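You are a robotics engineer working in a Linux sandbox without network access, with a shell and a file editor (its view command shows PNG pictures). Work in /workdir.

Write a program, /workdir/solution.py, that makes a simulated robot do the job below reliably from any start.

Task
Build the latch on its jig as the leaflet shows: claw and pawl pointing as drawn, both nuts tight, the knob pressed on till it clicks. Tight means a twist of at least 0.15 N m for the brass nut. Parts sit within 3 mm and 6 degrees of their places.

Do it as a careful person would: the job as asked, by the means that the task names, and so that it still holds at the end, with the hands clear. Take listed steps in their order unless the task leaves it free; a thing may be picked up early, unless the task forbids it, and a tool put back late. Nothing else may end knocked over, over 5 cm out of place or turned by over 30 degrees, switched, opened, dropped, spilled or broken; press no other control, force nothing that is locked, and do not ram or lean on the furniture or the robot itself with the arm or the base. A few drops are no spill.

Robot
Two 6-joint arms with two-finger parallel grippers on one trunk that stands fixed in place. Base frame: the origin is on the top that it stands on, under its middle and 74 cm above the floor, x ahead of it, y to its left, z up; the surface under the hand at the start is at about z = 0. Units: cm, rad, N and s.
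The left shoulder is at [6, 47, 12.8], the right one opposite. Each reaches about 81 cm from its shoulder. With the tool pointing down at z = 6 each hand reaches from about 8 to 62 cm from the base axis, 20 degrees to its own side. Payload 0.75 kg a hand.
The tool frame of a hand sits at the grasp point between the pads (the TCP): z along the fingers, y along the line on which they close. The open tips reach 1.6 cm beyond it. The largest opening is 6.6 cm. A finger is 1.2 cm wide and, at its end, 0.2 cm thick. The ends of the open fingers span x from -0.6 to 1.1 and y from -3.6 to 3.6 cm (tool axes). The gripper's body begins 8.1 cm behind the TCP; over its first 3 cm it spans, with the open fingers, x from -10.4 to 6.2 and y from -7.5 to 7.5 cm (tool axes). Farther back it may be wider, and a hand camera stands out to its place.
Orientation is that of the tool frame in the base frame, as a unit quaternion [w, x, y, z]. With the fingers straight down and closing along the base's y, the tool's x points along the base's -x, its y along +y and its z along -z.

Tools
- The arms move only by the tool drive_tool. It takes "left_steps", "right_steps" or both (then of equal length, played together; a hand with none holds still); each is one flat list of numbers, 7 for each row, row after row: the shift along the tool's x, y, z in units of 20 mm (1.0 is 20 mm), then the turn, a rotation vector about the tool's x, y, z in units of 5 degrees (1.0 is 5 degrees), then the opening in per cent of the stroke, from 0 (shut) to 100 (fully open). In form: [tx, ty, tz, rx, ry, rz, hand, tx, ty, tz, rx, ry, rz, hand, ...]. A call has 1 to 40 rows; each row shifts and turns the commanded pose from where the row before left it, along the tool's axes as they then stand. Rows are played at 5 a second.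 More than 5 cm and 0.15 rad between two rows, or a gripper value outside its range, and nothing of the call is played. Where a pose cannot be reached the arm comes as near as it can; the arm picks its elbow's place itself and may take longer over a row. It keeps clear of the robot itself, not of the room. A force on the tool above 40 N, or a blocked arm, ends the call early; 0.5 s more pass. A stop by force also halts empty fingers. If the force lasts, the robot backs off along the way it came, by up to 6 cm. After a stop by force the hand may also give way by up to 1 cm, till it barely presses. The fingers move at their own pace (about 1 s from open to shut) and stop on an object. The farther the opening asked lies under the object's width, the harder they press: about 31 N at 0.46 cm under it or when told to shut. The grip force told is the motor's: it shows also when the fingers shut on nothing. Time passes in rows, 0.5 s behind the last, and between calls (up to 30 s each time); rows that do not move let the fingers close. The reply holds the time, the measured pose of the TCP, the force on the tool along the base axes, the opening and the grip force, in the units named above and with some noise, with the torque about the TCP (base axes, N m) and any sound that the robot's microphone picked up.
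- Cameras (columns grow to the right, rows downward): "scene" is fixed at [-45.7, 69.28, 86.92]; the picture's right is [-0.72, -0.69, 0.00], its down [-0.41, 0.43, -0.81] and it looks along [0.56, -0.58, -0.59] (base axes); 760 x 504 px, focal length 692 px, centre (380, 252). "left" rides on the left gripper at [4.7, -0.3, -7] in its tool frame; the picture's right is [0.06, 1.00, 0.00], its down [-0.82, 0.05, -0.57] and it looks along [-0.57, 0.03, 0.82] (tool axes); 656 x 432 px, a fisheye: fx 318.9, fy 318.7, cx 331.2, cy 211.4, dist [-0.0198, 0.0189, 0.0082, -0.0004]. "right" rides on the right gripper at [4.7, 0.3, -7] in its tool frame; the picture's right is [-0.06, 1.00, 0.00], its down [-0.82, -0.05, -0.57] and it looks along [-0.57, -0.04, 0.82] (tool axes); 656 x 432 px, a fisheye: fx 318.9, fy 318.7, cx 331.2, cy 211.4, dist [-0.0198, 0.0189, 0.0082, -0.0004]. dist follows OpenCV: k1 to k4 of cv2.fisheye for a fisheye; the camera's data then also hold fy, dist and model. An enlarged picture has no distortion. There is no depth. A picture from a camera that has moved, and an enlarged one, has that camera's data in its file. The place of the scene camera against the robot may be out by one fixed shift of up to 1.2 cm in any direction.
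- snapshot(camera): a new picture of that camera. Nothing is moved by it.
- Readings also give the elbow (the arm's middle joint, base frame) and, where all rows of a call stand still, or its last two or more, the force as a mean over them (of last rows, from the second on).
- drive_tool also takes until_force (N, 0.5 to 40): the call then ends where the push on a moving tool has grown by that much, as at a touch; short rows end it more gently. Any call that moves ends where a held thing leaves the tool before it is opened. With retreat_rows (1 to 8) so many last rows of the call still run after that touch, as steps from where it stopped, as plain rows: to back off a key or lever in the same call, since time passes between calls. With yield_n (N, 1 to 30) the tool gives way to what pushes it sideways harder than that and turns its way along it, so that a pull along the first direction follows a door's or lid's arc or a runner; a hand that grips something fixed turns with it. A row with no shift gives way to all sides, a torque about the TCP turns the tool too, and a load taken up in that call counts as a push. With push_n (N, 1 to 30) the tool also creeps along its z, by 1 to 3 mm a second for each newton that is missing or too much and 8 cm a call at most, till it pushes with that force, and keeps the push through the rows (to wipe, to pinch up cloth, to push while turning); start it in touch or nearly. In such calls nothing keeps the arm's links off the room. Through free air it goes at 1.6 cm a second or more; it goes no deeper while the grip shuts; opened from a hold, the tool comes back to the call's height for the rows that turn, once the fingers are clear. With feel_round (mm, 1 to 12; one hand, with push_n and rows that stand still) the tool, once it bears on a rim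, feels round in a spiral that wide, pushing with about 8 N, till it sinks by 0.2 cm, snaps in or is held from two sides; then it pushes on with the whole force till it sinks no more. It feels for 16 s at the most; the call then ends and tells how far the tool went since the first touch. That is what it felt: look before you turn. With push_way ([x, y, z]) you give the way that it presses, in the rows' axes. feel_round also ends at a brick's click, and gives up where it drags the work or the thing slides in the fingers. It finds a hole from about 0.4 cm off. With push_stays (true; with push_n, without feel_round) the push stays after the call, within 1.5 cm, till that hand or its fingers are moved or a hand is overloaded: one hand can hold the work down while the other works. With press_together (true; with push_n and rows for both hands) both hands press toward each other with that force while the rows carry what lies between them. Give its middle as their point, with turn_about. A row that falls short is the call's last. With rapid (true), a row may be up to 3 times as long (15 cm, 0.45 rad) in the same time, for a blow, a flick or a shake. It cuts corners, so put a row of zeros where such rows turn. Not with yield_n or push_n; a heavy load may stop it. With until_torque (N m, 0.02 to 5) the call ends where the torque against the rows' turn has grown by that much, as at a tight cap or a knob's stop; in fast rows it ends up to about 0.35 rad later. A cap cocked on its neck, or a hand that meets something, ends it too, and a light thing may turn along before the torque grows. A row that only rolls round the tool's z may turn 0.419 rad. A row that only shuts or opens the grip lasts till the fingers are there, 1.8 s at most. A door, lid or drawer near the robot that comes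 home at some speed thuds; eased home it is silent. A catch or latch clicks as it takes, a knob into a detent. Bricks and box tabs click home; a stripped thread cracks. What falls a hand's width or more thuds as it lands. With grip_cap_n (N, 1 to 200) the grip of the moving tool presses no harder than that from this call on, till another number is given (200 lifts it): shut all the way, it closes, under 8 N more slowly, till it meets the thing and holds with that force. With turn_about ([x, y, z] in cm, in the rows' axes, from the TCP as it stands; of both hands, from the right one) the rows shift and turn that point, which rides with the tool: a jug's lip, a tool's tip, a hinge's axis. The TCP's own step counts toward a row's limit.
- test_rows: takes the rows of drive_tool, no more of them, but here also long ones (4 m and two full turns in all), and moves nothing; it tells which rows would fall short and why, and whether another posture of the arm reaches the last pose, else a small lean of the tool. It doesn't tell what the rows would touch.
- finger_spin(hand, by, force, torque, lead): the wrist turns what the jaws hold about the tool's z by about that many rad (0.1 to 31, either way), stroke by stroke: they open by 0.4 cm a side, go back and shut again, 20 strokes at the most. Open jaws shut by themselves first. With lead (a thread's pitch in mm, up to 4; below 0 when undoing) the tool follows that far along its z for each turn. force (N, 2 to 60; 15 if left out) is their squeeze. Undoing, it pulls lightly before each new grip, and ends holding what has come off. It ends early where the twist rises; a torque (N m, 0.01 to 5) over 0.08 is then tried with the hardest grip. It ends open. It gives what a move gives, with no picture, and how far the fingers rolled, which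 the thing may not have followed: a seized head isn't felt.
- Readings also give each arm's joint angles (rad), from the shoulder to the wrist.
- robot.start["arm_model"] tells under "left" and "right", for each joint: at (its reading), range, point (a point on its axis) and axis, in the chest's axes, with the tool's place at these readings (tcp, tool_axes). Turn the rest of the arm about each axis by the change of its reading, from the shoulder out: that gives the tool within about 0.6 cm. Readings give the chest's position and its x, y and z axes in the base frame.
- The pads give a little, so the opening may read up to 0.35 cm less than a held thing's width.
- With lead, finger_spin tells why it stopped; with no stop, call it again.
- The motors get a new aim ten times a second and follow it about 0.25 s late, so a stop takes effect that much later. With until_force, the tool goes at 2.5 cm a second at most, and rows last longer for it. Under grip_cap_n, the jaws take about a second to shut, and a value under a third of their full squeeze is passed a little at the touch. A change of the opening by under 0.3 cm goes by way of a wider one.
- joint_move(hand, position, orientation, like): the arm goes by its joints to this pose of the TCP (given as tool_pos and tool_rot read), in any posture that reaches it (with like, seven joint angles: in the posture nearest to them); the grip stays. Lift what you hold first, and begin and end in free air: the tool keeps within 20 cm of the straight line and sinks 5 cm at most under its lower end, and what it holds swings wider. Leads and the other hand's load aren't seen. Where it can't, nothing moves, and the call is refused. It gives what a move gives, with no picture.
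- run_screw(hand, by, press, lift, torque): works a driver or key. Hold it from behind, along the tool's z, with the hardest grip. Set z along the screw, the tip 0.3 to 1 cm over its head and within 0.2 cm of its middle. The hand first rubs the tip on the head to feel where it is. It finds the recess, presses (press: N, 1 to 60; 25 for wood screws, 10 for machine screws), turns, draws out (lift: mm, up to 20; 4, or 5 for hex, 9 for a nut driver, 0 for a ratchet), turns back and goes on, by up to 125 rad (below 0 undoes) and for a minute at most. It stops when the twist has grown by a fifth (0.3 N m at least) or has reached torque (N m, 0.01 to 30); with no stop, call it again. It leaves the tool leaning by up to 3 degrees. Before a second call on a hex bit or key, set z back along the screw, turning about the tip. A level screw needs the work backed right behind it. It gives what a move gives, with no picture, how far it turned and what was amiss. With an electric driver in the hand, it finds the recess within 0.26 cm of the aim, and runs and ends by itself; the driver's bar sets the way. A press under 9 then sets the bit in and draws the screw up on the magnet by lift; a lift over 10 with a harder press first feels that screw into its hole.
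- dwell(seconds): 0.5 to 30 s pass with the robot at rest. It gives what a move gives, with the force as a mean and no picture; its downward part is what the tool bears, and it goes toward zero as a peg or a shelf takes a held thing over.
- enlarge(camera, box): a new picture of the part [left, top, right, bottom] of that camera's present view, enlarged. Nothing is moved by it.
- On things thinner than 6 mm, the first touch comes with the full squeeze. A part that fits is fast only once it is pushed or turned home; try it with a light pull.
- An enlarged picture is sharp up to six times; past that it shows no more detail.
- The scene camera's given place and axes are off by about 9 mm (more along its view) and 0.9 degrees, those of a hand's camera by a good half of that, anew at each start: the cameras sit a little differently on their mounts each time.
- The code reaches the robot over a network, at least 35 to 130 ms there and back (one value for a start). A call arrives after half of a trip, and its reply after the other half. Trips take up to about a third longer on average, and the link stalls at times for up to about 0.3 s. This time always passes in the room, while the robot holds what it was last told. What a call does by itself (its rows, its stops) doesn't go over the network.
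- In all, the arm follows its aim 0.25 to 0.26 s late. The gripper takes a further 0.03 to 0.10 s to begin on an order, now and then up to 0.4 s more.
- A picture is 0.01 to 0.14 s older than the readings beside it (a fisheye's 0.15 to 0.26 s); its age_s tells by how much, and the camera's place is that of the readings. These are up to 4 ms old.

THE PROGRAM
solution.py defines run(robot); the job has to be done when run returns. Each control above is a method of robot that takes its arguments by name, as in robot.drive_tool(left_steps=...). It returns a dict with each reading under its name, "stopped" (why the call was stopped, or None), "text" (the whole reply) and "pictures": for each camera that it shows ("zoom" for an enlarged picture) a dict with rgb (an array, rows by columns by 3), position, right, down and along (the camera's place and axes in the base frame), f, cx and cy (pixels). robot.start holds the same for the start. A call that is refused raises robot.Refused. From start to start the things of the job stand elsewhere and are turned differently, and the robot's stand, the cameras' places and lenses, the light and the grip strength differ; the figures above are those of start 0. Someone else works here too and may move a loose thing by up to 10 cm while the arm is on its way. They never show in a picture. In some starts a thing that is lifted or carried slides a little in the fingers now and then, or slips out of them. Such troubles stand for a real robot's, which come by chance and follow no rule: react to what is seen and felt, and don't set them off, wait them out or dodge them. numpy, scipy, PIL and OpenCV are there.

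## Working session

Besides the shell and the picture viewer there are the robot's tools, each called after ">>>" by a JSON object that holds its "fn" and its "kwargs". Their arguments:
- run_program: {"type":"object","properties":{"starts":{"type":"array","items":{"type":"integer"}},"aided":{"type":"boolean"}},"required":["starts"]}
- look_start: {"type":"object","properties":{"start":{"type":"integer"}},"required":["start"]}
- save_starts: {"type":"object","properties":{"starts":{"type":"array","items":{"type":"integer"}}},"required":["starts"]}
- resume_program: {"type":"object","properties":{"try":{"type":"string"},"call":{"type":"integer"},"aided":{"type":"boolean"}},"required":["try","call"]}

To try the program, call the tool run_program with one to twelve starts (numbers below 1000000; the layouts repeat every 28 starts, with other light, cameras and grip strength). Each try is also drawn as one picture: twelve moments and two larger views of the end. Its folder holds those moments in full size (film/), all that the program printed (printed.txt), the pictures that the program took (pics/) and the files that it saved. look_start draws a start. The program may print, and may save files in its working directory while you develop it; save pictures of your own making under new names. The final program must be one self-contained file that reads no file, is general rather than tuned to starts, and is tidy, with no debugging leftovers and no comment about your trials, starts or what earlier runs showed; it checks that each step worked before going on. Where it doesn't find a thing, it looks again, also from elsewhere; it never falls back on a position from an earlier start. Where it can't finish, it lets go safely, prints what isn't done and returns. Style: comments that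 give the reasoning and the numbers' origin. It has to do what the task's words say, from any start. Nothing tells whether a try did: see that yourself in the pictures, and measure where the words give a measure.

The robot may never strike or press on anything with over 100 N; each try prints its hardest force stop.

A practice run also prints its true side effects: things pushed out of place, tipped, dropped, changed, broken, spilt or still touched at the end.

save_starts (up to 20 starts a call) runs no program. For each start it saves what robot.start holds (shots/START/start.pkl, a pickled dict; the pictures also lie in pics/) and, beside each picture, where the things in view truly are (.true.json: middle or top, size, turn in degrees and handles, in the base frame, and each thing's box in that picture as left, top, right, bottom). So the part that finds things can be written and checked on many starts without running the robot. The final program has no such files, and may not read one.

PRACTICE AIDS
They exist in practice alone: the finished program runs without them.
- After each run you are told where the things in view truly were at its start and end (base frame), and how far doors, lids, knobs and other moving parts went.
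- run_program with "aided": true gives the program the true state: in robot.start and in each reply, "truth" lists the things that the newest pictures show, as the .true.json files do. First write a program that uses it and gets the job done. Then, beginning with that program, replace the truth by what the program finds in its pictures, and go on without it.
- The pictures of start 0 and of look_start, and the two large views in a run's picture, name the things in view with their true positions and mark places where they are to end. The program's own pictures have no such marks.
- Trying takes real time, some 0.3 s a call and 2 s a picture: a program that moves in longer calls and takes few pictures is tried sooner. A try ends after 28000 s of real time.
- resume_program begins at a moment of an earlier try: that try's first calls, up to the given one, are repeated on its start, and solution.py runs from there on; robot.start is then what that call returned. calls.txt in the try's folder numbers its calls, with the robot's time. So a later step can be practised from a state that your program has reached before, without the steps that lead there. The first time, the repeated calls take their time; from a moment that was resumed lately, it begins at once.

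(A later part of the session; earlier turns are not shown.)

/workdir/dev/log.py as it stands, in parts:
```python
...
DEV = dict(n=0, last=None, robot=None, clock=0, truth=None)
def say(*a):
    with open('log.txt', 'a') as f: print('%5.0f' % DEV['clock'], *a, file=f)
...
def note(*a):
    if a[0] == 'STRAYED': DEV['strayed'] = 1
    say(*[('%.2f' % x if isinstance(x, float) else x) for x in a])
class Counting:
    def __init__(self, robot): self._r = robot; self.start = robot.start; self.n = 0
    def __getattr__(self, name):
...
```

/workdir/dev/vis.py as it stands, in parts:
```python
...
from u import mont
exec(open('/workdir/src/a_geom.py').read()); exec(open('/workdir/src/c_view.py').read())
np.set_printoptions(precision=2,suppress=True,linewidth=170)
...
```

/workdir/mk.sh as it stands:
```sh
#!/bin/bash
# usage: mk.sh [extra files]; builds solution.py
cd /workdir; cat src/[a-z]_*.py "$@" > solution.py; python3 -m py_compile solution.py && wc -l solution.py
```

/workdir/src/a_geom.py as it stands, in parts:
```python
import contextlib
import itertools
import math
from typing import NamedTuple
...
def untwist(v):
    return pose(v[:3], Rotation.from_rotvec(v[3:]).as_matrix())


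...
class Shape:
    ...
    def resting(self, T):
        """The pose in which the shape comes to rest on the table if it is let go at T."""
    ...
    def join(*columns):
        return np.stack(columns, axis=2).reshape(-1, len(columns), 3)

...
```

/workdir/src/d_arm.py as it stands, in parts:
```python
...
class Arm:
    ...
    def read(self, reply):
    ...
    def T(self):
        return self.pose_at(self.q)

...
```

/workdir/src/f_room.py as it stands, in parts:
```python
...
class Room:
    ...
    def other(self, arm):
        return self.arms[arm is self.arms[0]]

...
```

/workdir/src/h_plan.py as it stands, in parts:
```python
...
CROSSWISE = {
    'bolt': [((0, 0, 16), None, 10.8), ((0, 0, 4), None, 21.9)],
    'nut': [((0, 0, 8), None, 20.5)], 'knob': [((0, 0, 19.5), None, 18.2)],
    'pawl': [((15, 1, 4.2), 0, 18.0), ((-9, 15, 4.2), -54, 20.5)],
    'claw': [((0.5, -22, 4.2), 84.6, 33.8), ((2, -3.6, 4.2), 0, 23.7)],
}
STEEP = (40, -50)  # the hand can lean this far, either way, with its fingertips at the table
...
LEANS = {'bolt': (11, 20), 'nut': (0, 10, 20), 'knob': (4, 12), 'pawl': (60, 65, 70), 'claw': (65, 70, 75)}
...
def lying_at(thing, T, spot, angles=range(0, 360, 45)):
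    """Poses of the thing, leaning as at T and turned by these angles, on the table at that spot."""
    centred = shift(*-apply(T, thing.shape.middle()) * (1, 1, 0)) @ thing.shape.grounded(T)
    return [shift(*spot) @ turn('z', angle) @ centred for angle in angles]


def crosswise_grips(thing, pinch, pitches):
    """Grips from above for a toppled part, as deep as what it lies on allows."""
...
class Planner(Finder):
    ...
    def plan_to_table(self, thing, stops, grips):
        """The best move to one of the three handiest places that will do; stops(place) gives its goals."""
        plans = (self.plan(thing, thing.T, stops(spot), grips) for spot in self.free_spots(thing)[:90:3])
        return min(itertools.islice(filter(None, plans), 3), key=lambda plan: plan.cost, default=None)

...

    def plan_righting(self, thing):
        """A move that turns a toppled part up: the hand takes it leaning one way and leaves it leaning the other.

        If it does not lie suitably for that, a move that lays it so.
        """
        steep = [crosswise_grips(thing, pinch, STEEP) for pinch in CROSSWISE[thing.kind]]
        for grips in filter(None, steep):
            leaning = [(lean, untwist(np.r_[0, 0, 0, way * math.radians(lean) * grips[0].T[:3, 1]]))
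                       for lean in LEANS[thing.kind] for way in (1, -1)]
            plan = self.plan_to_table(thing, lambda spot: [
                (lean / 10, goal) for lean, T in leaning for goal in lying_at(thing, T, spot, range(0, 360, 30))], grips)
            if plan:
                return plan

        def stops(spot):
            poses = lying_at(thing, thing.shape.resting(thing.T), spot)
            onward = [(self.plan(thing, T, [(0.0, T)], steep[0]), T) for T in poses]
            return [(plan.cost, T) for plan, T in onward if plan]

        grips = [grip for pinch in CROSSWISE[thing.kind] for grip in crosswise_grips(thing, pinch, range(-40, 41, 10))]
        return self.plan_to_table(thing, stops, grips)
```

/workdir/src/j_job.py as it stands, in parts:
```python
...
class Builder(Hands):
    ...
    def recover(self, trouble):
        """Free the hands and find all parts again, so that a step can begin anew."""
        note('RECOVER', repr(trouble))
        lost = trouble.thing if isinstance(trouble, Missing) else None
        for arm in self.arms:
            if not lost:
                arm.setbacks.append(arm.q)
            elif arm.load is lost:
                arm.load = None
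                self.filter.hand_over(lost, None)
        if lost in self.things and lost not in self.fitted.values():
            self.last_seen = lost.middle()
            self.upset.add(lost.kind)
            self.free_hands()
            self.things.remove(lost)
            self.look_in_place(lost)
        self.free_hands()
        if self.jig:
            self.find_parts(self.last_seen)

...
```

```bash
cd /workdir && cat src/c_view.py src/e_filter.py
```

```text
# ----------------------------------------------------------------------------------------------
# Pictures, and fitting the shapes' edges to them.
# ----------------------------------------------------------------------------------------------
class Body:
    """A shape at a pose."""

    def __init__(self, shape, T):
        self.shape, self.T = shape, T


class View:
    """A pinhole picture; T is the camera's pose (x right, y down, z along the view)."""

    def __init__(self, picture):
        self.T = self.told = camera_pose(picture)
        self.rgb = np.asarray(picture['rgb'])[..., :3]
        self.size = np.array(self.rgb.shape[1::-1])
        self.f = float(picture['f'])
        self.centre = np.array([picture['cx'], picture['cy']]) - 0.5
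        self.cache = {}

    def pixels(self, points):
        """Where points of the camera's frame appear."""
        return self.f * points[..., :2] / np.maximum(points[..., 2:], 1e-3) + self.centre

    def project(self, points):
        return self.pixels(apply(inv(self.T), points))

    def on_level(self, pixels, height=0.0):
        """Where the rays through these pixels meet the level of that height."""
        rays = np.insert((pixels - self.centre) / self.f, 2, 1.0, axis=-1) @ self.T[:3, :3].T
        return self.T[:3, 3] + rays * (height - self.T[2, 3]) / np.minimum(rays[..., 2:], -1e-3)

    def scale(self, point):
        """Pixels per mm at that point."""
        return self.f / max(apply(inv(self.T), point)[2], 10.0)

    def inside(self, pixels, margin=3):
        return ((pixels > margin) & (pixels < self.size - 1 - margin)).all(-1)

    def sample(self, pixels, blur):
        if blur not in self.cache:
            self.cache[blur] = cv2.GaussianBlur(self.rgb.astype(np.float32), (0, 0), blur)
        grid = pixels.reshape(len(pixels), -1, 2).astype(np.float32)
        colours = cv2.remap(self.cache[blur], grid, None, cv2.INTER_LINEAR, borderMode=cv2.BORDER_REPLICATE)
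        return colours.reshape(pixels.shape[:-1] + (3,))

    def edge_maps(self, cell):
        """For each of 8 directions, how clear an edge each cell of the picture holds (0 to 1)."""
        if 'edges' not in self.cache:
            image = cv2.GaussianBlur(self.rgb.astype(np.float32), (0, 0), 0.9)
            fine = image - cv2.GaussianBlur(image, (0, 0), 3.0)
            gx, gy = cv2.Sobel(fine, -1, 1, 0) / 8, cv2.Sobel(fine, -1, 0, 1) / 8
            xx, yy, xy = (cv2.blur((a * b).sum(2), (3, 3)) for a, b in ((gx, gx), (gy, gy), (gx, gy)))
            power = np.hypot(xx - yy, 2 * xy)
            strength, angle = power / (power + (1 + 0.015 * image.mean(2)) ** 2), np.arctan2(2 * xy, xx - yy)
            self.cache['edges'] = [strength * np.clip(2 * np.cos(angle - k * math.pi / 4) - 1, 0, 1) for k in range(8)]
        if ('edges', cell) not in self.cache:
            pooled = [cv2.dilate(m, np.ones((cell, cell), np.uint8))[cell // 2::cell, cell // 2::cell]
                      for m in self.cache['edges']]
            maps = np.array([cv2.GaussianBlur(m, (0, 0), 0.7) for m in pooled])
            self.cache['edges', cell] = maps - 0.5 * maps.mean(0)  # clutter has edges in all directions
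        return self.cache['edges', cell]

    def colours(self):
        """Masks of the four colours of the job's things, told from the table's by ratios, which shadows keep."""
        if 'colours' not in self.cache:
            red, green, blue = np.log(cv2.GaussianBlur(self.rgb.astype(np.float32), (0, 0), 1.0) + 10).transpose(2, 0, 1)
            warm, yellow = red - blue, green - (red + blue) / 2
            # The table is the warmest of the large, bright faces. Against it, steel and black paint read
            # about -0.22, the strap -1.1, brass +0.65 and the knob +0.9 with a yellow of -0.5.
            plain = (green > np.percentile(green, 75) - 0.5) & (np.abs(warm - 0.25) < 0.3)
            warm -= np.percentile(warm[plain], 80) if plain.any() else 0.3
            self.cache['colours'] = {'grey': (warm < -0.125) & (warm > -0.6), 'blue': warm < -0.6,
                                     'brass': (warm > 0.25) & (yellow > -0.1), 'red': (warm > 0.25) & (yellow < -0.2)}
        return self.cache['colours']

    def silhouette(self, body):
        """The pixels that a body covers."""
        shape, mask = body.shape.at(inv(self.T) @ body.T), np.zeros(self.size[::-1], bool)
        corners = self.pixels(shape.corners())
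        low, high = (np.clip(v, 0, self.size).astype(int) for v in (corners.min(0), corners.max(0) + 2))
        if (high > low).all():
            step = int(max(high - low) / 130) + 1
            grid = np.mgrid[low[0]:high[0]:step, low[1]:high[1]:step].T + (step - 1) / 2
            far = 5000 * np.insert((grid - self.centre) / self.f, 2, 1.0, axis=2)
            covered = hidden(far.reshape(-1, 3), shape).reshape(grid.shape[:2]).repeat(step, 0).repeat(step, 1)
            mask[low[1]:high[1], low[0]:high[0]] = covered[:high[1] - low[1], :high[0] - low[0]]
        return mask


def grown(mask, pixels):
    return cv2.distanceTransform((~mask).astype(np.uint8), cv2.DIST_L2, 3) <= pixels


def camera_pose(picture):
    axes = np.array([picture['right'], picture['down'], picture['along']], float).T
    return pose(np.array(picture['position']) * 10, Rotation.from_matrix(axes).as_matrix())


class Trace:
    """Points along the edges of a body that a view should show, where other bodies do not cover them."""

    def __init__(self, view, body, others=(), most=600):
        self.view, self.body = view, body
        shape = body.shape.at(inv(view.T) @ body.T)
        facing = (shape.sides * shape.edges[:, :1]).sum(2) < 0
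        weight = np.where(facing[:, 0] != facing[:, 1], shape.weight[:, 0], shape.weight[:, 1] * facing[:, 0])
        ends = view.pixels(shape.edges)
        length = np.linalg.norm(ends[:, 1] - ends[:, 0], axis=1)
        length = np.minimum(length, 3000) * (weight > 0) * (shape.edges[:, :, 2].min(1) > 10)
        total = np.cumsum(length)
        spacing = max(np.clip(total[-1] / 150, 2, 5), total[-1] / (3 * most))
        marks = np.arange(spacing / 2, total[-1], spacing)
        index = np.searchsorted(total, marks)
        part = (1 - (total[index] - marks) / length[index])[:, None]
        points = shape.edges[index, 0] * (1 - part) + shape.edges[index, 1] * part
        keep = np.flatnonzero(~hidden(points, shape))
        possible = weight[index[keep]].sum()
        keep = keep[view.inside(view.pixels(points[keep]))]
        for other in others:
            if other is not body and len(keep):
                keep = keep[~hidden(points[keep], other.shape.at(inv(view.T) @ other.T))]
        self.shown = weight[index[keep]].sum() / max(possible, 1e-9)
        keep = keep[::len(keep) // most + 1]
        self.weight = weight[index[keep]]
        a, b = body.shape.edges[index[keep]].transpose(1, 0, 2)
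        self.points, self.along = a + part[keep] * (b - a), unit(b - a)
        self.scale = view.scale(apply(body.T, body.shape.middle()))

    def place(self):
        """The points' pixels and the edges' normals there, at the body's present pose."""
        T = inv(self.view.T) @ self.body.T
        at = self.view.pixels(apply(T, self.points))
        along = unit(self.view.pixels(apply(T, self.points + 0.1 * self.along)) - at)
        return at, along[:, ::-1] * [-1, 1]

    def slide(self, reach):
        """The shift in the picture (pixels) that lays the edges best onto it, and its merit."""
        if not len(self.points):
            return np.zeros(2), 0.0
        at, normal = self.place()
        cell = int(np.clip(round(reach / 14), 2, 6))
        n = int(reach / cell) + 1
        if ('padded', cell, n) not in self.view.cache:
            self.view.cache['padded', cell, n] = np.pad(self.view.edge_maps(cell), ((0, 0), (n, n + 1), (n, n + 1)))
        windows = np.lib.stride_tricks.sliding_window_view(
            self.view.cache['padded', cell, n], (2 * n + 1, 2 * n + 1), axis=(1, 2))
        bins = np.round(np.arctan2(normal[:, 1], normal[:, 0]) * 8 / np.pi).astype(int) % 8
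        x, y = ((at + 0.5) // cell).astype(int).T
        merit = np.tensordot(self.weight.astype(np.float32), windows[bins, y, x], 1) / (self.weight.sum() + 5)
        away = np.arange(-n, n + 1) / n
        merit *= 1 - 0.1 * (away[:, None] ** 2 + away[None] ** 2)
        row, column = np.unravel_index(merit.argmax(), merit.shape)
        return np.array([column - n, row - n], float) * cell, float(merit.max())

    def search(self, reach):
        """Find, for each point, the likeliest step in colour across the edge within reach (pixels)."""
        at, self.normal = self.place()
        step = max(0.5, reach / 12)
        offsets = np.arange(-14, 15) * step
        along = self.normal[:, ::-1] * [-1, 1]
        grid = (at[:, None, None] + offsets[None, :, None, None] * self.normal[:, None, None]
                + np.array([-2.0, 0, 2.0])[None, None, :, None] * along[:, None, None])
        colour = self.view.sample(grid, 0.7 if step < 1 else 1.2).mean(2)
        slope = (colour[:, 2:] - colour[:, :-2]) / 2
        # A shadow's soft rim is a wide slope and an edge a narrow one: take the wide part away.
        wide = cv2.blur(slope, (9, 1), borderType=cv2.BORDER_REPLICATE)
        sharp = np.maximum(((slope - wide) * unit(slope)).sum(2), 0) / min(step, 1)
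        strength = sharp / (sharp + 2 + 0.03 * colour[:, 1:-1].mean(2))
        peak = (sharp[:, 1:-1] >= sharp[:, :-2]) & (sharp[:, 1:-1] > sharp[:, 2:])
        merit = peak * strength[:, 1:-1] * np.exp(-(offsets[2:-2] / reach) ** 2)
        best = merit.argmax(1) + 1
        rows = np.arange(len(best))
        before, here, after = (sharp[rows, best + k] for k in (-1, 0, 1))
        fine = np.clip(0.5 * (before - after) / np.minimum(before - 2 * here + after, -1e-6), -0.5, 0.5)
        self.found = at + (offsets[best + 1] + fine * step)[:, None] * self.normal
        self.strength = strength[rows, best] * (merit.max(1) > 0)

    def misses(self):
        return ((self.view.project(apply(self.body.T, self.points)) - self.found) * self.normal).sum(1)

    def pull(self, reach):
        """Normal equations (H, g) for a small twist of the body that would remove the misses."""
        misses = self.misses()
        slopes = np.einsum('ni,nij->nj', self.normal, pixel_slopes(self.view, self.body.T, self.points))
        # An edge is good to half a pixel and 0.12 mm of shape; its points share these errors,
        # so a whole body counts for no more than 25 independent ones.
        error = max(math.hypot(0.5, 0.12 * self.scale), 0.25 * reach)
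        weight = self.weight * np.clip(2.5 * self.strength, 0, 1) / (1 + (misses / (1.6 * error)) ** 2) ** 2
        weight *= min(0.3, 25 / self.weight.sum()) / error ** 2
        return slopes.T @ (slopes * weight[:, None]), slopes.T @ (misses * weight)

    def support(self):
        """The share of the points that have a clear edge right under them."""
        if not len(self.points):
            return 0.0
        good = np.clip(2.5 * self.strength, 0, 1) * (np.abs(self.misses()) < max(1.1, 0.3 * self.scale))
        return float((good * self.weight).sum() / (self.weight.sum() + 2))


def pixel_slopes(view, T, points):
    """How the pixels of a body's points move with a small twist of the body, as (n, 2, 6)."""
    to_camera = inv(view.T) @ T
    p = apply(to_camera, points)
    R = to_camera[:3, :3]
    shifts = view.f / p[:, 2, None, None] * (R[:2] - (p[:, :2] / p[:, 2:])[:, :, None] * R[2])
    return np.concatenate([shifts, cross(points[:, None], shifts)], axis=2)


def likeliest(view, shape, poses, covariance, reach, others=()):
    """Slide each of the poses over the picture; returns them as moved, the best first, with their merits."""
    tried = []
    for T in poses:
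        trace = Trace(view, Body(shape, T), others, most=200)
        pixels, merit = trace.slide(reach)
        G = pixel_slopes(view, T, shape.middle()[None])[0][:, :3]
        C = covariance[:3, :3]
        tried.append((merit, T @ shift(*C @ G.T @ np.linalg.solve(G @ C @ G.T + np.eye(2), pixels))))
    return sorted(tried, key=lambda pair: -pair[0])


def fit(view, body, expected, covariance, others, reach):
    """Pull the body's edges onto the picture, searching less far in each round; returns its trace.

    The body was expected at that pose, with that covariance.
    """
    prior = np.linalg.inv(covariance)
    for i, r in enumerate([r for r in (17, 12, 9, 6, 4, 3, 2.5, 2.5) if r <= reach]):
        if i % 3 == 0:
            trace = Trace(view, body, others)
        if not len(trace.points):
            break
        trace.search(r)
        for _ in range(3):
            H, g = trace.pull(r)
            body.T = body.T @ untwist(np.linalg.solve(H + prior, -g - prior @ twist(inv(expected) @ body.T)))
    return trace


def locate(view, shape, expected, covariance, others=()):
    """Fit a shape that is expected at about this pose. If that is vague, start from several guesses."""
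    points = np.vstack([shape.middle(), shape.corners()[::len(shape.corners()) // 30 + 1]])
    G = pixel_slopes(view, expected, points)
    place, form = (math.sqrt(np.einsum('nij,jk,nik->n', g, covariance, g).max()) for g in (G[:1], G - G[0]))
    if place + form < 3.5:
        return fit(view, Body(shape, expected), expected, covariance, others, max(4, 2.6 * (place + form)))
    # Sliding covers the place in the picture; the guesses cover what is left, in steps of a few pixels.
    gain = covariance @ G[0].T @ np.linalg.inv(G[0] @ covariance @ G[0].T + np.eye(2))
    draws = np.random.default_rng(0).standard_normal((int(min(form ** 1.5, 60)), 6))
    draws = 1.2 * draws @ np.linalg.cholesky(covariance).T @ (np.eye(6) - gain @ G[0]).T
    guesses = [expected] + [expected @ untwist(draw) for draw in draws]
    slid = likeliest(view, shape, guesses, covariance, min(3 * place + 4, 200), others)
    starts = zip([T for _, T in slid[:2] + slid], (6, 6, 12, 12, 17, 17)[:2 + int(form)])
    traces = [fit(view, Body(shape, T), expected, covariance, others, reach) for T, reach in starts]

    def merit(trace):
        return trace.support() - 0.004 * surprise(expected, trace.body.T, covariance)

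    best = max(traces, key=merit)
    return max(best, fit(view, Body(shape, best.body.T), expected, covariance, others, 12), key=merit)


def surprise(expected, found, covariance):
    """The squared distance of two poses, in standard deviations."""
    away = twist(inv(expected) @ found)
    return away @ np.linalg.solve(covariance, away)


def spread(T, about, mm, degrees, axes=None):
    """The covariance of a pose's twist, for errors of a point of the body along the base's or other axes."""
    sigma = np.r_[np.broadcast_to(mm, 3), np.radians(np.broadcast_to(degrees, 3))]
    carry = adjoint(inv(T) @ pose(apply(T, about), axes))
    return carry @ np.diag(sigma ** 2) @ carry.T


# ----------------------------------------------------------------------------------------------
# What is known. The joints' readings are off by degrees, but steadily so: one Kalman filter holds
# these errors together with the poses of all things, and every picture improves them all.
# ----------------------------------------------------------------------------------------------
# Spread of the joints' offsets (rad), of their give (rad per N m) and of a camera on its mount.
ARM_ERRORS = np.r_[np.radians([0.6, 0.7, 0.7, 2.5, 2.0, 2.0]), 1e-6, 0.002, 0.002, 0.002, 0.002, 1e-6,
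                   [6.0] * 3, [0.008] * 3]
ARM_DRIFT = np.r_[np.radians([0.03, 0.03, 0.03, 0.1, 0.1, 0.1]), np.zeros(12)]  # from one posture to a far one


class Thing:
    """`local` is its pose on its holder: a hand, another thing, or None for the table."""

    def __init__(self, kind, shape=None):
        self.kind, self.shape = kind, shape or SHAPES[kind]
        self.dots = self.shape.dots(max(4.0, self.shape.radius() / 12))
        self.holder, self.local = None, np.eye(4)
        self.propped = False  # it may lie on something else, or lean on it

    @property
    def T(self):
        return self.holder.T @ self.local if self.holder else self.local

    def middle(self):
        return apply(self.T, self.shape.middle())

    def toppled(self):
        return tilt_of(self.T) > 45

    def nudge(self, change):
        self.local = self.local @ untwist(change)


class Filter:
    def __init__(self, arms):
        self.rows, self.P = {}, np.zeros((0, 0))
        self.last_seen_from = {arm: arm.q for arm in arms}
        for arm in arms:
            self.reset(arm, np.diag(ARM_ERRORS ** 2))

    def reset(self, entry, covariance):
        if entry not in self.rows:
            self.rows[entry] = slice(len(self.P), len(self.P) + len(covariance))
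            self.P = block_diag(self.P, covariance)
        rows = self.rows[entry]
        self.P[rows], self.P[:, rows] = 0, 0
        self.P[rows, rows] = covariance

    def put(self, thing, holder, local, mm, degrees):
        """Say anew where a thing is on its holder, and how well that is known along the holder's axes."""
        thing.holder, thing.local = holder, local
        self.reset(thing, spread(local, thing.shape.middle(), mm, degrees))

    def loosen(self, thing, mm, degrees, about=None, axes=None):
        """The thing may have moved on its holder by this much, turning about that point of it."""
        rows, about = self.rows[thing], thing.shape.middle() if about is None else about
        self.P[rows, rows] += spread(thing.local, about, mm, degrees, axes)

    def drift(self, arm, amount):
        rows = self.rows[arm]
        self.P[rows, rows] += np.diag(ARM_DRIFT ** 2) * amount

    def slopes(self, entry):
        """The twist, in the base frame, of a thing or a tool for a unit change of each unknown."""
        J = np.zeros((6, len(self.P)))
        while isinstance(entry, Thing):
            J[:, self.rows[entry]] = adjoint(entry.T)
            entry = entry.holder
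        if entry:
            J[:, self.rows[entry]] = np.c_[entry.slopes(), np.zeros((6, 6))]
        return J

    def hand_over(self, thing, holder):
        """The thing stays where it is but goes with another holder from now on."""
        T, F = thing.T, np.eye(len(self.P))
        F[self.rows[thing]] = adjoint(inv(T)) @ (self.slopes(thing) - self.slopes(holder))
        self.P = F @ self.P @ F.T
        thing.holder, thing.local = holder, inv(holder.T) @ T if holder else T

    def begin_view(self, arm, picture):
        self.drift(arm, min(np.abs(arm.q - self.last_seen_from[arm]).sum(), 1.0))
        self.last_seen_from[arm] = arm.q
        view = View(picture)
        view.T = arm.camera(view.told)
        return view

    def expect(self, arm, view, thing):
        """How the thing's pose in the picture depends on the unknowns, and how uncertain it is."""
        camera = self.slopes(arm)
        camera[:, self.rows[arm].stop - 6:self.rows[arm].stop] = adjoint(view.T)
        J = adjoint(inv(thing.T)) @ (self.slopes(thing) - camera)
        # The readings are steady to 0.1 mm. A size is good to as much and half a pixel, which tells on distance.
        ray = thing.middle() - view.T[:3, 3]
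        axes = Rotation.align_vectors([ray], [UP])[0].as_matrix()
        along = 0.1 + math.hypot(0.1, 0.5 / view.scale(thing.middle())) * np.linalg.norm(ray) / thing.shape.radius()
        return J, J @ self.P @ J.T + spread(thing.T, thing.shape.middle(), (0.1, 0.1, along), 0.15, axes)

    def observe(self, arm, view, thing, others=(), least=0.55, stray=None):
        """Find the thing in the picture. If enough of its edges are there, learn from it and say True.

        It may have strayed by so much (mm, degrees), and has if that fits clearly better.
        """
        others = [other for other in others if other is not thing]
        J, S = self.expect(arm, view, thing)
        trace = locate(view, thing.shape, thing.T, S, others)
        if stray is not None and (trace.support() < 0.9 or surprise(thing.T, trace.body.T, S) > 16):
            wide = S + spread(thing.local, thing.shape.middle(), *stray)
            moved = locate(view, thing.shape, thing.T, wide, others)
            better = moved.support() > trace.support() + 0.04 and surprise(thing.T, moved.body.T, S) > 6
            if moved.support() > least and (better or surprise(thing.T, trace.body.T, S) > 16):
                note('STRAYED', thing.kind, trace.support(), moved.support())
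                self.loosen(thing, *stray)
                trace, S = moved, wide
        if trace.support() < least or trace.shown < 0.12 or surprise(thing.T, trace.body.T, S) > 40:
            return False
        # The slopes hold for small changes only, so after a first step the fit is made again from there.
        seen = inv(view.T) @ trace.body.T
        self.correct(self.P @ J.T @ np.linalg.solve(S, twist(inv(thing.T) @ trace.body.T)), arm, view)
        step = twist(inv(thing.T) @ view.T @ seen)
        if np.linalg.norm(step[:3]) > 0.5:
            J, S = self.expect(arm, view, thing)
            trace = fit(view, Body(thing.shape, view.T @ seen), thing.T, S, others, 4)
            self.correct(self.P @ J.T @ np.linalg.solve(S, twist(inv(thing.T) @ trace.body.T)), arm, view)
            seen = inv(view.T) @ trace.body.T
        trace.body.T = view.T @ seen
        H, PJ = trace.pull(2.5)[0], self.P @ J.T
        self.P -= PJ @ np.linalg.solve(np.eye(6) + H @ S, H) @ PJ.T
        self.P = (self.P + self.P.T) / 2
        return True

    def correct(self, change, arm, view):
        for entry, rows in self.rows.items():
            entry.nudge(change[rows])
        view.T = arm.camera(view.told)
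```

```bash
cd /workdir && cat src/d_arm.py src/f_room.py
```

```text
# ----------------------------------------------------------------------------------------------
# The arms. Joint angles are in rad and always as read; poses of the tool are true ones.
# ----------------------------------------------------------------------------------------------
JOINTS = [0, 1, 3, 4, 5, 6]  # the third of the seven listed joints does not exist on these arms
DOWN = pose(R=np.diag([-1.0, 1.0, -1.0]))  # fingers straight down, closing along the base's y
STROKE = 66.0
# Usable ranges: inside the true ones, and away from the stretched elbow and the straight wrist.
LOWEST, HIGHEST = np.array([-2.2, -1.3, 0.5, -2.0, 0.35, -2.95]), np.array([2.2, 1.2, 3.0, 2.0, 2.1, 2.95])
# Measured from aims and readings of each joint: where it rests against its aim and how much farther
# friction holds it back (in rad, and in rad per N m of weight), and its stiffness (N mm per rad).
SAG = np.array([(0, -6, 6, 0, 1, 0), (0, 3.6, 0, 7.5, 2, 0)]) / 1000
FRICTION = np.array([(2.7, 3, 5, 3, 3, 3), (0, 1.3, 0, 0, 0, 0)]) / 1000
STIFFNESS = np.array([100, 120, 100, 25, 25, 25]) * 1000
# The hand as balls in the tool's frame (x, y, z, radius): rail, motor, wrist and the two cameras.
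HAND = np.array([(0, 50, -96, 34), (0, -50, -96, 34), (0, 0, -100, 40), (0, 0, -150, 45), (0, 0, -200, 45),
                 (47, 0, -80, 17), (-45, 0, -135, 25), (-77, 0, -112, 36)], float)


class Trouble(Exception):
    """Something did not go as planned; the step may be tried again."""


class Stopped(Trouble):
    """The robot ended a move early."""


class Missing(Trouble):
    """A part is not where it was believed to be."""

    def __init__(self, thing):
        super().__init__(f'the {thing.kind} is lost from sight')
        self.thing = thing


class Arm:
    """One arm: its joints, how far their readings are off, and where it has been told to be."""

    def __init__(self, robot, side):
        self.robot, self.side = robot, side
        model = robot.start['arm_model'][side]
        at, axes = np.array(model['at'])[JOINTS], np.array(model['axis'])[JOINTS]
        points = np.vstack([np.array(model['point'])[JOINTS], model['tcp']]) * 10
        self.shoulder = points[1] + np.array(robot.start['chest position']) * 10
        upper, fore, tool = np.diff(points[[1, 2, 4, 6]], axis=0)
        self.upper, self.fore, self.tool = np.linalg.norm([upper, fore, tool], axis=1)
        self.bend = math.atan2(upper @ cross(axes[1], UP), upper[2]) - at[1]  # the upper arm's lean at zero
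        self.sign = np.sign([axes[0][2], 1, 1, axes[3] @ fore, 1, axes[5] @ tool])
        # Offsets of the six joints, their give under weight, and the twist of the camera on its mount.
        self.errors = np.zeros(18)
        self.load, self.clicked = None, False
        self.read(robot.start)
        self.lens = robot.start['pictures'][side]
        self.camera_mount = inv(self.told) @ camera_pose(self.lens)
        self.lag, self.grip, self.verdicts, self.set_out = np.zeros(6), 100.0, {}, (self.q, self.q)
        self.setbacks = []  # postures in which something went wrong
        self.forget_aim()

    # --- Geometry

    def frames(self, q):
        """The frames of the six joints, each with z along its link, and that of the tool."""
        a = np.degrees(q * self.sign)
        waist = shift(*self.shoulder) @ turn('z', a[0])
        upper = waist @ turn('y', a[1] + math.degrees(self.bend))
        fore = upper @ shift(0, 0, self.upper) @ turn('y', a[2] - math.degrees(self.bend))
        rolled = fore @ shift(0, 0, self.fore) @ turn('z', a[3])
        wrist = rolled @ turn('y', a[4])
        hand = wrist @ turn('z', a[5])
        return waist, upper, fore, rolled, wrist, hand, hand @ shift(0, 0, self.tool)

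    def screws(self, q):
        """The twist, in the base frame, of a unit turn of each joint, as columns."""
        frames = self.frames(q)
        axes = np.array([T[:3, k] for T, k in zip(frames, (2, 1, 1, 2, 1, 2))]) * self.sign[:, None]
        return np.c_[cross([T[:3, 3] for T in frames[:6]], axes), axes].T

    def torques(self, q, point, force):
        """The joints' torques (N mm) of a force at a point of the hand."""
        return self.screws(q).T @ np.r_[force, cross(point, force)]

    def weight_torques(self, q):
        """Roughly what the arm's own weight, some 15 N at the hand, asks of each joint (N m)."""
        return self.torques(q, apply(self.frames(q)[6], (0, 0, -130)), -15 * UP) / 1000

    def offsets(self, q):
        return self.errors[:6] + self.errors[6:12] * self.weight_torques(q)

    def pose_at(self, q):
        return self.frames(q + self.offsets(q))[6]

    def elbow_angles(self, out, up):
        """Shoulder and elbow for a wrist that far out from the shoulder and above it, or None."""
        cosine = (out ** 2 + up ** 2 - self.upper ** 2 - self.fore ** 2) / (2 * self.upper * self.fore)
        if abs(cosine) > 1:
            return None
        fold = math.acos(cosine)
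        lean = math.atan2(out, up) - math.atan2(self.fore * math.sin(fold), self.upper + self.fore * cosine)
        return lean - self.bend, fold + self.bend

    def inverse(self, T):
        """The joint angles of the plain chain for a pose, elbow up, or None."""
        x, y, z = T[:3, 3] - self.tool * T[:3, 2] - self.shoulder
        waist, angles = math.atan2(y, x), self.elbow_angles(math.hypot(x, y), z)
        if angles is None:
            return None
        R = (turn('z', math.degrees(waist)) @ turn('y', math.degrees(sum(angles)))).T @ T
        wrist = math.atan2(R[1, 2], R[0, 2]), math.acos(np.clip(R[2, 2], -1, 1)), math.atan2(R[2, 1], -R[2, 0])
        return np.r_[waist, angles, wrist] * self.sign

    def joints_for(self, T, slack=0.0):
        """The readings at which the tool truly is at T, or None if they are not usable."""
        q = self.inverse(T)
        if q is None:
            return None
        q = q - self.offsets(q)
        return q if (q > LOWEST - slack).all() and (q < HIGHEST + slack).all() else None

    def between(self, start, end, mm=30.0, rad=0.12):
        """Postures from start (left out) to end; the wrist's radius and height change evenly, so it never dips."""
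        def polar(q):
            x, y, z = self.frames(q)[4][:3, 3] - self.shoulder
            return np.array([q[0], math.hypot(x, y), z, q[3], q[1] + q[2] + q[4], q[5]])

        a, b = polar(start), polar(end)
        change = np.abs(b - a)
        angles = change[3] + change[4]
        travel = math.hypot(change[0] * max(a[1], b[1]), change[1], change[2]) + self.tool * angles
        count = max(math.ceil(travel / mm), math.ceil((change[0] + angles + change[5]) / rad), 1)
        path = []
        for waist, out, up, roll, pitch, spin in np.linspace(a, b, count + 1)[1:]:
            lean, fold = self.elbow_angles(out, up)
            path.append(np.array([waist, lean, fold, roll, pitch - lean - fold, spin]))
        return path

    def tucked(self, waist, spin=0.0):
        """A posture with the hand drawn in and pointing down, some 18 cm over the table."""
        lean, fold = self.elbow_angles(260, 265)
        return np.array([waist, lean, fold, 0, math.pi - lean - fold - 0.15, spin])

    def line(self, T, mm, start=None):
        """Postures along the straight way to a pose."""
        start = self.pose_at(self.wanted) if start is None else start
        path = [self.joints_for(step, slack=0.09) for step in blend(start, T, mm)]
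        if any(q is None for q in path):
            raise Trouble(f'the {self.side} hand cannot reach along its way')
        return path

    def balls(self, q, opening):
        """Links, hand and the roots of the fingers as balls in the base frame; the links come first."""
        frames = self.frames(q + self.errors[:6])
        links = [np.r_[apply(frames[k], (0, 0, z)), r] for k, r in ((1, 45), (2, 38)) for z in (70, 140, 210, 280)]
        hand = np.vstack([HAND] + [(3, side * (opening / 2 + 15), -52, 30) for side in (1, -1)])
        return np.vstack([links, np.c_[apply(frames[6], hand[:, :3]), hand[:, 3]]]), frames[6]

    def foot(self):
        """The arm's foot as balls, from its plate up to the shoulder."""
        x, y, z = self.shoulder
        return np.vstack([np.c_[circle(x, y, 92, 16), np.zeros(16), np.full(16, 16)], (x, y, 40, 75), (x, y, z, 60)])

    # --- Readings

    def read(self, reply):
        w, x, y, z = reply[self.side + '_tool_rot']
        self.told = pose(np.array(reply[self.side + '_tool_pos']) * 10, Rotation.from_quat([x, y, z, w]).as_matrix())
        # The pose is told more finely than the angles, so these are worked out from it.
        listed, q = np.array(reply[self.side + '_joint angles'])[JOINTS], self.inverse(self.told)
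        self.q = q if q is not None and np.abs(q - listed).max() < 0.03 else listed
        self.opening = reply[self.side + '_opening'] * 10
        self.force = np.array(reply[self.side + '_wrist_force'])
        self.torque = np.array(reply[self.side + '_torque'])
        self.clicked |= 'snap' in reply['text'] or 'click' in reply['text']

    @property
    def T(self):
        return self.pose_at(self.q)

    def camera(self, told):
        """The true pose of the camera, from the one that a picture tells."""
        return self.T @ inv(self.frames(self.q)[6]) @ told @ untwist(self.errors[12:])

    def slopes(self):
        """The tool's twist in the base frame for a unit change of each joint's offset and give."""
        screws = self.screws(self.q + self.offsets(self.q))
        return np.c_[screws, screws * self.weight_torques(self.q)]

    def nudge(self, change):
        self.errors += change

    # --- Moves

    def call(self, control, **arguments):
        """Run one of the robot's controls. After a stop, the aim that the motors hold is no longer known."""
        try:
            reply = getattr(self.robot, control)(**arguments)
        except self.robot.Refused as refusal:
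            self.forget_aim()
            raise Trouble(str(refusal)) from refusal
        self.read(reply)
        if reply['stopped']:
            self.forget_aim()
        if self.load and self.opening < 1:
            raise Missing(self.load)
        return reply

    def forget_aim(self):
        self.wanted, self.heading, self.aim_known = self.q, np.zeros(6), False
        self.aim = self.aim_for(self.q)

    def aim_for(self, q, push=0.0):
        """The aim that leads each joint by its sag and, in the way that it turns, by its friction.

        A push (N, downwards) is asked of the joints by their stiffness: an aim that just lay lower
        would also swing the soft wrist, and shove the work sideways.
        """
        weight = self.weight_torques(q)
        lead = self.heading * (FRICTION[0] + FRICTION[1] * np.abs(weight)) - SAG[0] - SAG[1] * weight - self.lag
        return q + lead + self.torques(q, self.frames(q)[6][:3, 3], -push * UP) / STIFFNESS

    def restate_aim(self):
        """Rows are steps from the last aim; a joint move on the spot says outright where that is."""
        aim = self.aim
        T = self.frames(aim)[6]
        x, y, z, w = Rotation.from_matrix(T[:3, :3]).as_quat().tolist()
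        reply = self.call('joint_move', hand=self.side, position=(T[:3, 3] / 10).tolist(), orientation=[w, x, y, z],
                          like=np.insert(aim, 2, 0).tolist())
        self.aim_known = not reply['stopped']

    def rows(self, start, end):
        """The rows from one aim to another, each within the drive's limits of 5 cm and 0.15 rad."""
        step = twist(inv(self.frames(start)[6]) @ self.frames(end)[6])
        pieces = max(1, math.ceil(np.linalg.norm(step[:3]) / 48), math.ceil(np.linalg.norm(step[3:]) / 0.145))
        stops = [self.frames(aim)[6] for aim in np.linspace(start, end, pieces + 1)]
        steps = [twist(inv(before) @ after) for before, after in itertools.pairwise(stops)]
        return [[*step[:3] / 20, *np.degrees(step[3:]) / 5, self.grip] for step in steps]

    def allowed(self, q):
        """Whether the robot's own guard, which keeps wide of all its body, lets the arm take this posture."""
        key = tuple(np.round(q / 0.01))
        if key not in self.verdicts:
            step = twist(inv(self.frames(self.aim)[6]) @ self.frames(self.aim_for(q))[6])
            row = np.r_[step[:3] / 20, np.degrees(step[3:]) / 5, self.grip].tolist()
            self.verdicts[key] = self.robot.test_rows(**{self.side + '_steps': row})['text']
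        return 'no clear posture' not in self.verdicts[key]

    def follow(self, path, push=0.0, rest=0):
        """Lead the joints through these postures, one a row, then stand for `rest` rows."""
        if not self.aim_known:
            self.restate_aim()
        rows, self.set_out = [], (self.q, self.wanted)
        for q in path:
            self.heading = np.clip(self.heading + 2 * (q - self.wanted) / FRICTION[0], -1, 1)
            self.wanted, before, self.aim = q, self.aim, self.aim_for(q, push)
            rows += self.rows(before, self.aim)
        self.play(rows, rest)

    def roll(self, to, step=0.4, rest=0, **stops):
        """Turn the last joint alone; rows that do no more than that may be this long (rad)."""
        if not self.aim_known:
            self.restate_aim()
        change = (to - self.wanted[5]) * np.eye(6)[5]
        count = int(abs(change[5]) / step) + 1
        self.wanted, self.aim = self.wanted + change, self.aim + change
        self.play([[0, 0, 0, 0, 0, self.sign[5] * np.degrees(change[5]) / 5 / count, self.grip]] * count, rest, **stops)

    def play(self, rows, rest, **stops):
        rows = rows + [[0, 0, 0, 0, 0, 0, self.grip]] * rest
        for first in range(0, len(rows), 40):
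            steps = {self.side + '_steps': np.ravel(rows[first:first + 40]).tolist()}
            reply = self.call('drive_tool', **steps, **stops)
            if reply['stopped']:
                raise Stopped(reply['stopped'])
            if 'out of reach' in reply['text']:
                self.forget_aim()
                raise Trouble(f'the {self.side} arm fell short')

    def learn_lag(self, gain):
        """In free air, what is left between the readings and the wanted posture is more lag.

        A joint that stands still while its aim comes up from behind tells nothing of that.
        """
        error, went, asked = self.q - self.wanted, self.q - self.set_out[0], self.wanted - self.set_out[1]
        waiting = (np.abs(went) < 0.3 * np.abs(asked)) & (error * asked > 0) & (np.abs(asked) > 0.001)
        self.lag = np.clip(self.lag + gain * error * ~waiting, -0.05, 0.05)

    def set_opening(self, mm):
        self.grip = float(np.clip(100 * mm / STROKE, 0, 100))
        self.follow([], rest=3)


# ----------------------------------------------------------------------------------------------
# Moving and looking about without touching anything.
# ----------------------------------------------------------------------------------------------
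MAST = np.array([(0, 0, 35, 62)] + [(0, 0, z, 42) for z in range(90, 700, 40)], float)  # balls


def finger_gap(points, inner, outer):
    """The least distance of balls (in the tool's frame) from fingers that sweep between two openings."""
    x, y, z, radius = points.T
    back = TIP - z  # the wedges thicken and widen by these slopes towards the palm
    planes = [z - TIP - 0.8, -60 - z, 0.94 * (-1.2 - 0.36 * back - x), 0.97 * (x - 8.8 - 0.3 * back),
              inner / 2 - np.abs(y), 0.92 * (np.abs(y) - outer / 2 - 1.6 - 0.43 * back)]
    return (np.max(planes, axis=0) - radius).min()


class Room:
    """The arms and all things found so far."""

    def __init__(self, robot):
        self.robot = robot
        self.arms = [Arm(robot, 'left'), Arm(robot, 'right')]
        self.filter = Filter(self.arms)
        self.things = []
        self.wall = 590.0  # the arms stay in front of this x, till the leaflet shows where the wall is

    def other(self, arm):
        return self.arms[arm is self.arms[0]]

    def obstacles(self, arm, ignore=(), parked=False):
        """All that this arm must not touch, as balls; the other arm is taken as it stands, or as parked."""
        other = self.other(arm)
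        own = np.vstack([other.foot(), other.balls(other.tucked(0) if parked else other.q, STROKE)[0]])
        things = [apply(thing.T, thing.dots) for thing in self.things if thing not in ignore and thing is not arm.load]
        return np.vstack([MAST, own + [0, 0, 0, 10]] + [np.insert(dots, 3, 0, axis=1) for dots in things])

    def gap(self, arm, q, obstacles, inner, outer):
        """How far the arm stays from everything. The fingers may pass closer than the rest of it."""
        balls, T = arm.balls(q, outer)
        hand, foot = balls[8:], arm.foot()
        body = min((cdist(balls[:, :3], obstacles[:, :3]) - balls[:, 3:] - obstacles[:, 3]).min(),
                   (cdist(hand[:, :3], foot[:, :3]) - hand[:, 3:] - foot[:, 3]).min(),
                   (balls[:, 2] - balls[:, 3]).min(), self.wall - (balls[:, 0] + balls[:, 3]).max())
        folded = cdist(hand[5:8, :3], balls[5:7, :3]).min() - 60  # the cameras against the forearm
        fingers = finger_gap(np.c_[apply(inv(T), obstacles[:, :3]), obstacles[:, 3]], inner, outer)
        return min(body - 3, 3 * folded, fingers)

    def gap_under_way(self, arm, q, obstacles):
        T = arm.pose_at(q)
        gap = min(self.gap(arm, q, obstacles, 0, arm.opening), apply(T, (0, 0, TIP))[2] - 20)
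        if arm.load:
            dots = apply(T @ arm.load.local, arm.load.dots)
            gap = min(gap, dots[:, 2].min(), (cdist(dots, obstacles[:, :3]) - obstacles[:, 3]).min())
        return gap

    def route(self, arm, goal):
        """The most direct way to a posture that keeps 2 cm clear, or as clear as its ends are."""
        obstacles, start = self.obstacles(arm), arm.wanted
        wanted = min([20.0] + [self.gap_under_way(arm, q, obstacles) - 1.5 for q in (start, goal)])

        def detours(q):
            lifted = [arm.joints_for(raised(arm.pose_at(q), mm), slack=0.05) for mm in (30, 70, 130)]
            return [[]] + [[up] for up in lifted if up is not None] + [
                [up for up in lifted[:1] if up is not None] + [arm.tucked(q[0], q[5])]]

        paths = []
        for out, back in itertools.product(detours(start), detours(goal)):
            stops = [start] + out + back[::-1] + [goal]
            paths.append([q for pair in itertools.pairwise(stops) for q in arm.between(*pair)])
        best_gap, best = 0.0, None
        for path in sorted(paths, key=len):
            gap = math.inf
            for a, b in itertools.pairwise([start] + path):
                gap = min(gap, *(self.gap_under_way(arm, q, obstacles) for q in ((a + b) / 2, b)))
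                if gap <= min(best_gap, wanted):
                    break
            if gap > wanted:
                return path
            if gap > best_gap:
                best_gap, best = gap, path
        if best is None:
            raise Trouble(f'the {arm.side} hand has no free way')
        return best

    def travel(self, arm, goal):
        """Go to a posture through free air, with the other arm out of the way."""
        if goal is None:
            raise Trouble(f'the {arm.side} hand cannot reach that far')
        if np.abs(goal - arm.tucked(0)).max() > 0.1:
            self.park(self.other(arm))
        for attempts_left in (2, 1, 0):
            try:
                arm.follow(self.route(arm, goal), rest=2)
                return arm.learn_lag(0.4)
            except Stopped:
                # The joints' friction alone can read as a force, so the move gets another go.
                if not attempts_left:
                    raise

    def park(self, arm):
        if np.abs(arm.wanted - arm.tucked(0)).max() > 0.1:
            self.travel(arm, arm.tucked(0))

    def permitted(self, arm, T):
        """Near its foot and the mast, ask the robot whether the tool may go to T, with 8 mm to spare."""
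        for centre, radius in ((arm.shoulder, 280), (np.zeros(3), 200)):
            towards = (centre - T[:3, 3]) * (1, 1, 0)
            if np.linalg.norm(towards) < radius:
                self.park(self.other(arm))  # or else the robot would count that in
                q = arm.joints_for(shift(*8 * unit(towards)) @ T, slack=0.09)
                return q is not None and arm.allowed(q)
        return True

    # --- Looking

    def viewpoint(self, arm, point, distance, slants=(20, 10, 30, 40), bearings=range(0, 360, 20)):
        """The nearest free posture whose camera looks at the point, slanting from the vertical by so much."""
        obstacles = self.obstacles(arm, parked=True)
        for slant in slants:
            postures = []
            for bearing in bearings:
                camera = shift(*point) @ turn('z', bearing - 90) @ turn('x', 180 + slant) @ shift(0, 0, -distance)
                postures.append(arm.joints_for(camera @ turn('z', 180) @ inv(arm.camera_mount)))
            for q in sorted((q for q in postures if q is not None), key=lambda q: np.linalg.norm(q - arm.wanted)):
                if self.gap_under_way(arm, q, obstacles) > 25:
                    return q
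        return None

    def picture(self, arm, point, radius):
        """An enlarged picture of what lies within that radius of the point."""
        lens, size = arm.lens, np.array(arm.lens['rgb'].shape[1::-1])
        x, y, z = apply(inv(arm.T @ arm.camera_mount @ untwist(arm.errors[12:])), point)
        # In a fisheye the distance from the centre is the focal length times the angle.
        centre = (lens['cx'], lens['cy']) + lens['f'] * math.atan2(math.hypot(x, y), z) * unit(np.array([x, y]))
        half = int(np.clip(lens['f'] * math.atan2(radius, math.hypot(x, y, z)), 55, 190))
        centre = np.clip(centre, half + 1, size - half - 1).astype(int)
        reply = self.robot.enlarge(camera=arm.side, box=np.r_[centre - half, centre + half].tolist())
        return self.filter.begin_view(arm, reply['pictures']['zoom'])

    def in_front(self, arm):
        """All that may hide something in this arm's pictures."""
        return self.things + [Body(fingers_shape(arm.opening, slack=0.7), arm.T)]

    def see(self, arm, view, thing, least=0.55, stray=None):
        return self.filter.observe(arm, view, thing, self.in_front(arm), least, stray)

    def see_fingers(self, arm):
        """The open fingers show how the camera sits on its mount."""
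        fingers = Thing('fingers', fingers_shape(arm.opening))
        self.filter.put(fingers, arm, np.eye(4), 0.2, 0.2)
        return self.filter.observe(arm, self.picture(arm, apply(arm.T, (4, 0, 0)), 50), fingers, least=0.75)
```

```bash
cd /workdir && python3 - <<'EOF'
import re
p='src/h_plan.py'
s=open(p).read()
a=s.index('    def plan_righting(self, thing):')
s=s[:a]+'''    def plan_righting(self, thing):
        """A move that turns a toppled part up: the hand takes it leaning one way and leaves it leaning the other.

        If it does not lie suitably for that, a move that lays it so.
        """
        def upright(grips, spot):
            leaning = [(lean, untwist(np.r_[0, 0, 0, way * math.radians(lean) * grips[0].T[:3, 1]]))
                       for lean in LEANS[thing.kind] for way in (1, -1)]
            return [(lean / 10, goal) for lean, T in leaning for goal in lying_at(thing, T, spot, range(0, 360, 30))]

        def suitable(spot):
            poses = lying_at(thing, thing.shape.resting(thing.T), spot, range(0, 360, 30))
            onward = [(self.plan(thing, T, upright(steep[0], spot), steep[0]), T) for T in poses]
            return [(plan.cost, T) for plan, T in onward if plan]

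        steep = list(filter(None, (crosswise_grips(thing, pinch, STEEP) for pinch in CROSSWISE[thing.kind])))
        for grips in steep:
            plan = self.plan_to_table(thing, functools.partial(upright, grips), grips)
            if plan:
                return plan
        grips = [grip for pinch in CROSSWISE[thing.kind] for grip in crosswise_grips(thing, pinch, range(-40, 41, 10))]
        return self.plan_to_table(thing, suitable, grips) if steep else None
'''
open(p,'w').write(s)
p='src/a_geom.py'
s=open(p).read()
s=s.replace('import contextlib\nimport itertools','import contextlib\nimport functools\nimport itertools')
open(p,'w').write(s)
p='dev/log.py'
s=open(p).read()
s=s.replace("""    if a[0] == 'STRAYED': DEV['strayed'] = 1
""","""    if a[0] == 'STRAYED': DEV['strayed'] = 1
    if a[0] == 'FAILED' or (a[0] == 'RECOVER' and isinstance(a[1], ValueError)): say(''.join(__import__('traceback').format_exception(a[1])))
    if a[0] == 'RECOVER': a = (a[0], repr(a[1]))
""")
open(p,'w').write(s)
p='src/j_job.py'
s=open(p).read()
s=s.replace("note('RECOVER', repr(trouble))","note('RECOVER', trouble)")
open(p,'w').write(s)
EOF
./mk.sh dev/log.py dev/full.py && cd /tmp && time python3 /workdir/dev/q4.py 0 2>&1 | tail -32
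```

```text
2272 solution.py
bracket 0.0 0.0 166.36596483088647
strap 0.0 0.0 180.0
bolt [ 421. -227.] ['r cost 3.5 lean 101 w 22 pick 0 put 0', 'r cost 3.2 lean 11 w 11 pick 40 put 50'] 2.2s
bolt [ 421. -227.] ['r cost 3.8 lean 11 w 11 pick 40 put 50'] 0.1s
bolt [ 421. -227.] ['r cost 4.3 lean 11 w 11 pick 40 put 50'] 0.1s
bolt [ 421. -227.] ['r cost 3.9 lean 11 w 11 pick 40 put 50'] 0.1s
bolt [ 421. -227.] ['r cost 4.6 lean 11 w 11 pick 40 put 50'] 0.1s
bolt [ 421. -227.] ['r cost 3.5 lean 101 w 22 pick 0 put 0', 'r cost 3.2 lean 11 w 11 pick 40 put 50'] 2.6s
nut [318.  97.] ['r cost 2.3 lean 0 w 20 pick 40 put 50'] 0.3s
nut [318.  97.] ['l cost 2.3 lean 90 w 20 pick 0 put 0', 'l cost 2.1 lean 0 w 20 pick 40 put 50'] 2.5s
nut [318.  97.] ['r cost 6.9 lean 0 w 20 pick 50 put 40'] 0.3s
nut [318.  97.] ['l cost 2.4 lean 90 w 20 pick 0 put 0', 'l cost 2.1 lean 0 w 20 pick 40 put 50'] 3.1s
nut [318.  97.] ['r cost 3.0 lean 0 w 20 pick 40 put 50'] 0.2s
nut [318.  97.] ['l cost 2.2 lean 0 w 20 pick 40 put 50'] 0.2s
knob [ 269. -268.] ['r cost 3.0 lean 4 w 18 pick 40 put 42'] 0.2s
knob [ 269. -268.] ['r cost 2.7 lean 86 w 18 pick 0 put 0', 'r cost 2.5 lean 4 w 18 pick 40 put 42'] 2.3s
knob [ 269. -268.] ['r cost 2.7 lean 86 w 18 pick 0 put 0', 'r cost 2.5 lean 4 w 18 pick 40 put 42'] 2.4s
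knob [ 269. -268.] ['r cost 2.7 lean 4 w 18 pick 40 put 42'] 0.2s
knob [ 269. -268.] ['r cost 2.8 lean 4 w 18 pick 40 put 42'] 0.2s
knob [ 269. -268.] ['r cost 2.5 lean 4 w 18 pick 40 put 42'] 0.2s
pawl [ 291. -355.] ['r cost 10.3 lean 70 w 18 pick 43 put 73'] 0.2s
pawl [ 291. -355.] ['r cost 9.7 lean 70 w 18 pick 43 put 73'] 0.3s
pawl [ 291. -355.] ['r cost 10.3 lean 70 w 18 pick 43 put 73'] 0.2s
pawl [ 291. -355.] ['r cost 9.7 lean 70 w 18 pick 43 put 73'] 0.3s
pawl [ 291. -355.] ['r cost 9.9 lean 163 w 20 pick 7 put 7', 'r cost 9.7 lean 70 w 18 pick 43 put 73'] 3.4s
pawl [ 291. -355.] ['r cost 9.7 lean 70 w 18 pick 43 put 73'] 0.6s
claw [ 183. -373.] ['r cost 10.1 lean 180 w 34 pick 0 put 0', 'r cost 9.8 lean 75 w 34 pick 40 put 65'] 6.9s
claw [ 183. -373.] ['r cost 10.4 lean 75 w 34 pick 40 put 65'] 0.6s
claw [ 183. -373.] ['r cost 10.0 lean 75 w 34 pick 40 put 65'] 0.2s
claw [ 183. -373.] ['r cost 10.1 lean 180 w 34 pick 0 put 0', 'l cost 9.8 lean 75 w 34 pick 40 put 65'] 4.1s
claw [ 183. -373.] ['r cost 9.8 lean 75 w 34 pick 40 put 65'] 0.2s
claw [ 183. -373.] ['r cost 9.8 lean 75 w 34 pick 40 put 65'] 0.2s
real	0m35.434s
user	0m35.148s
sys	0m0.270s
```

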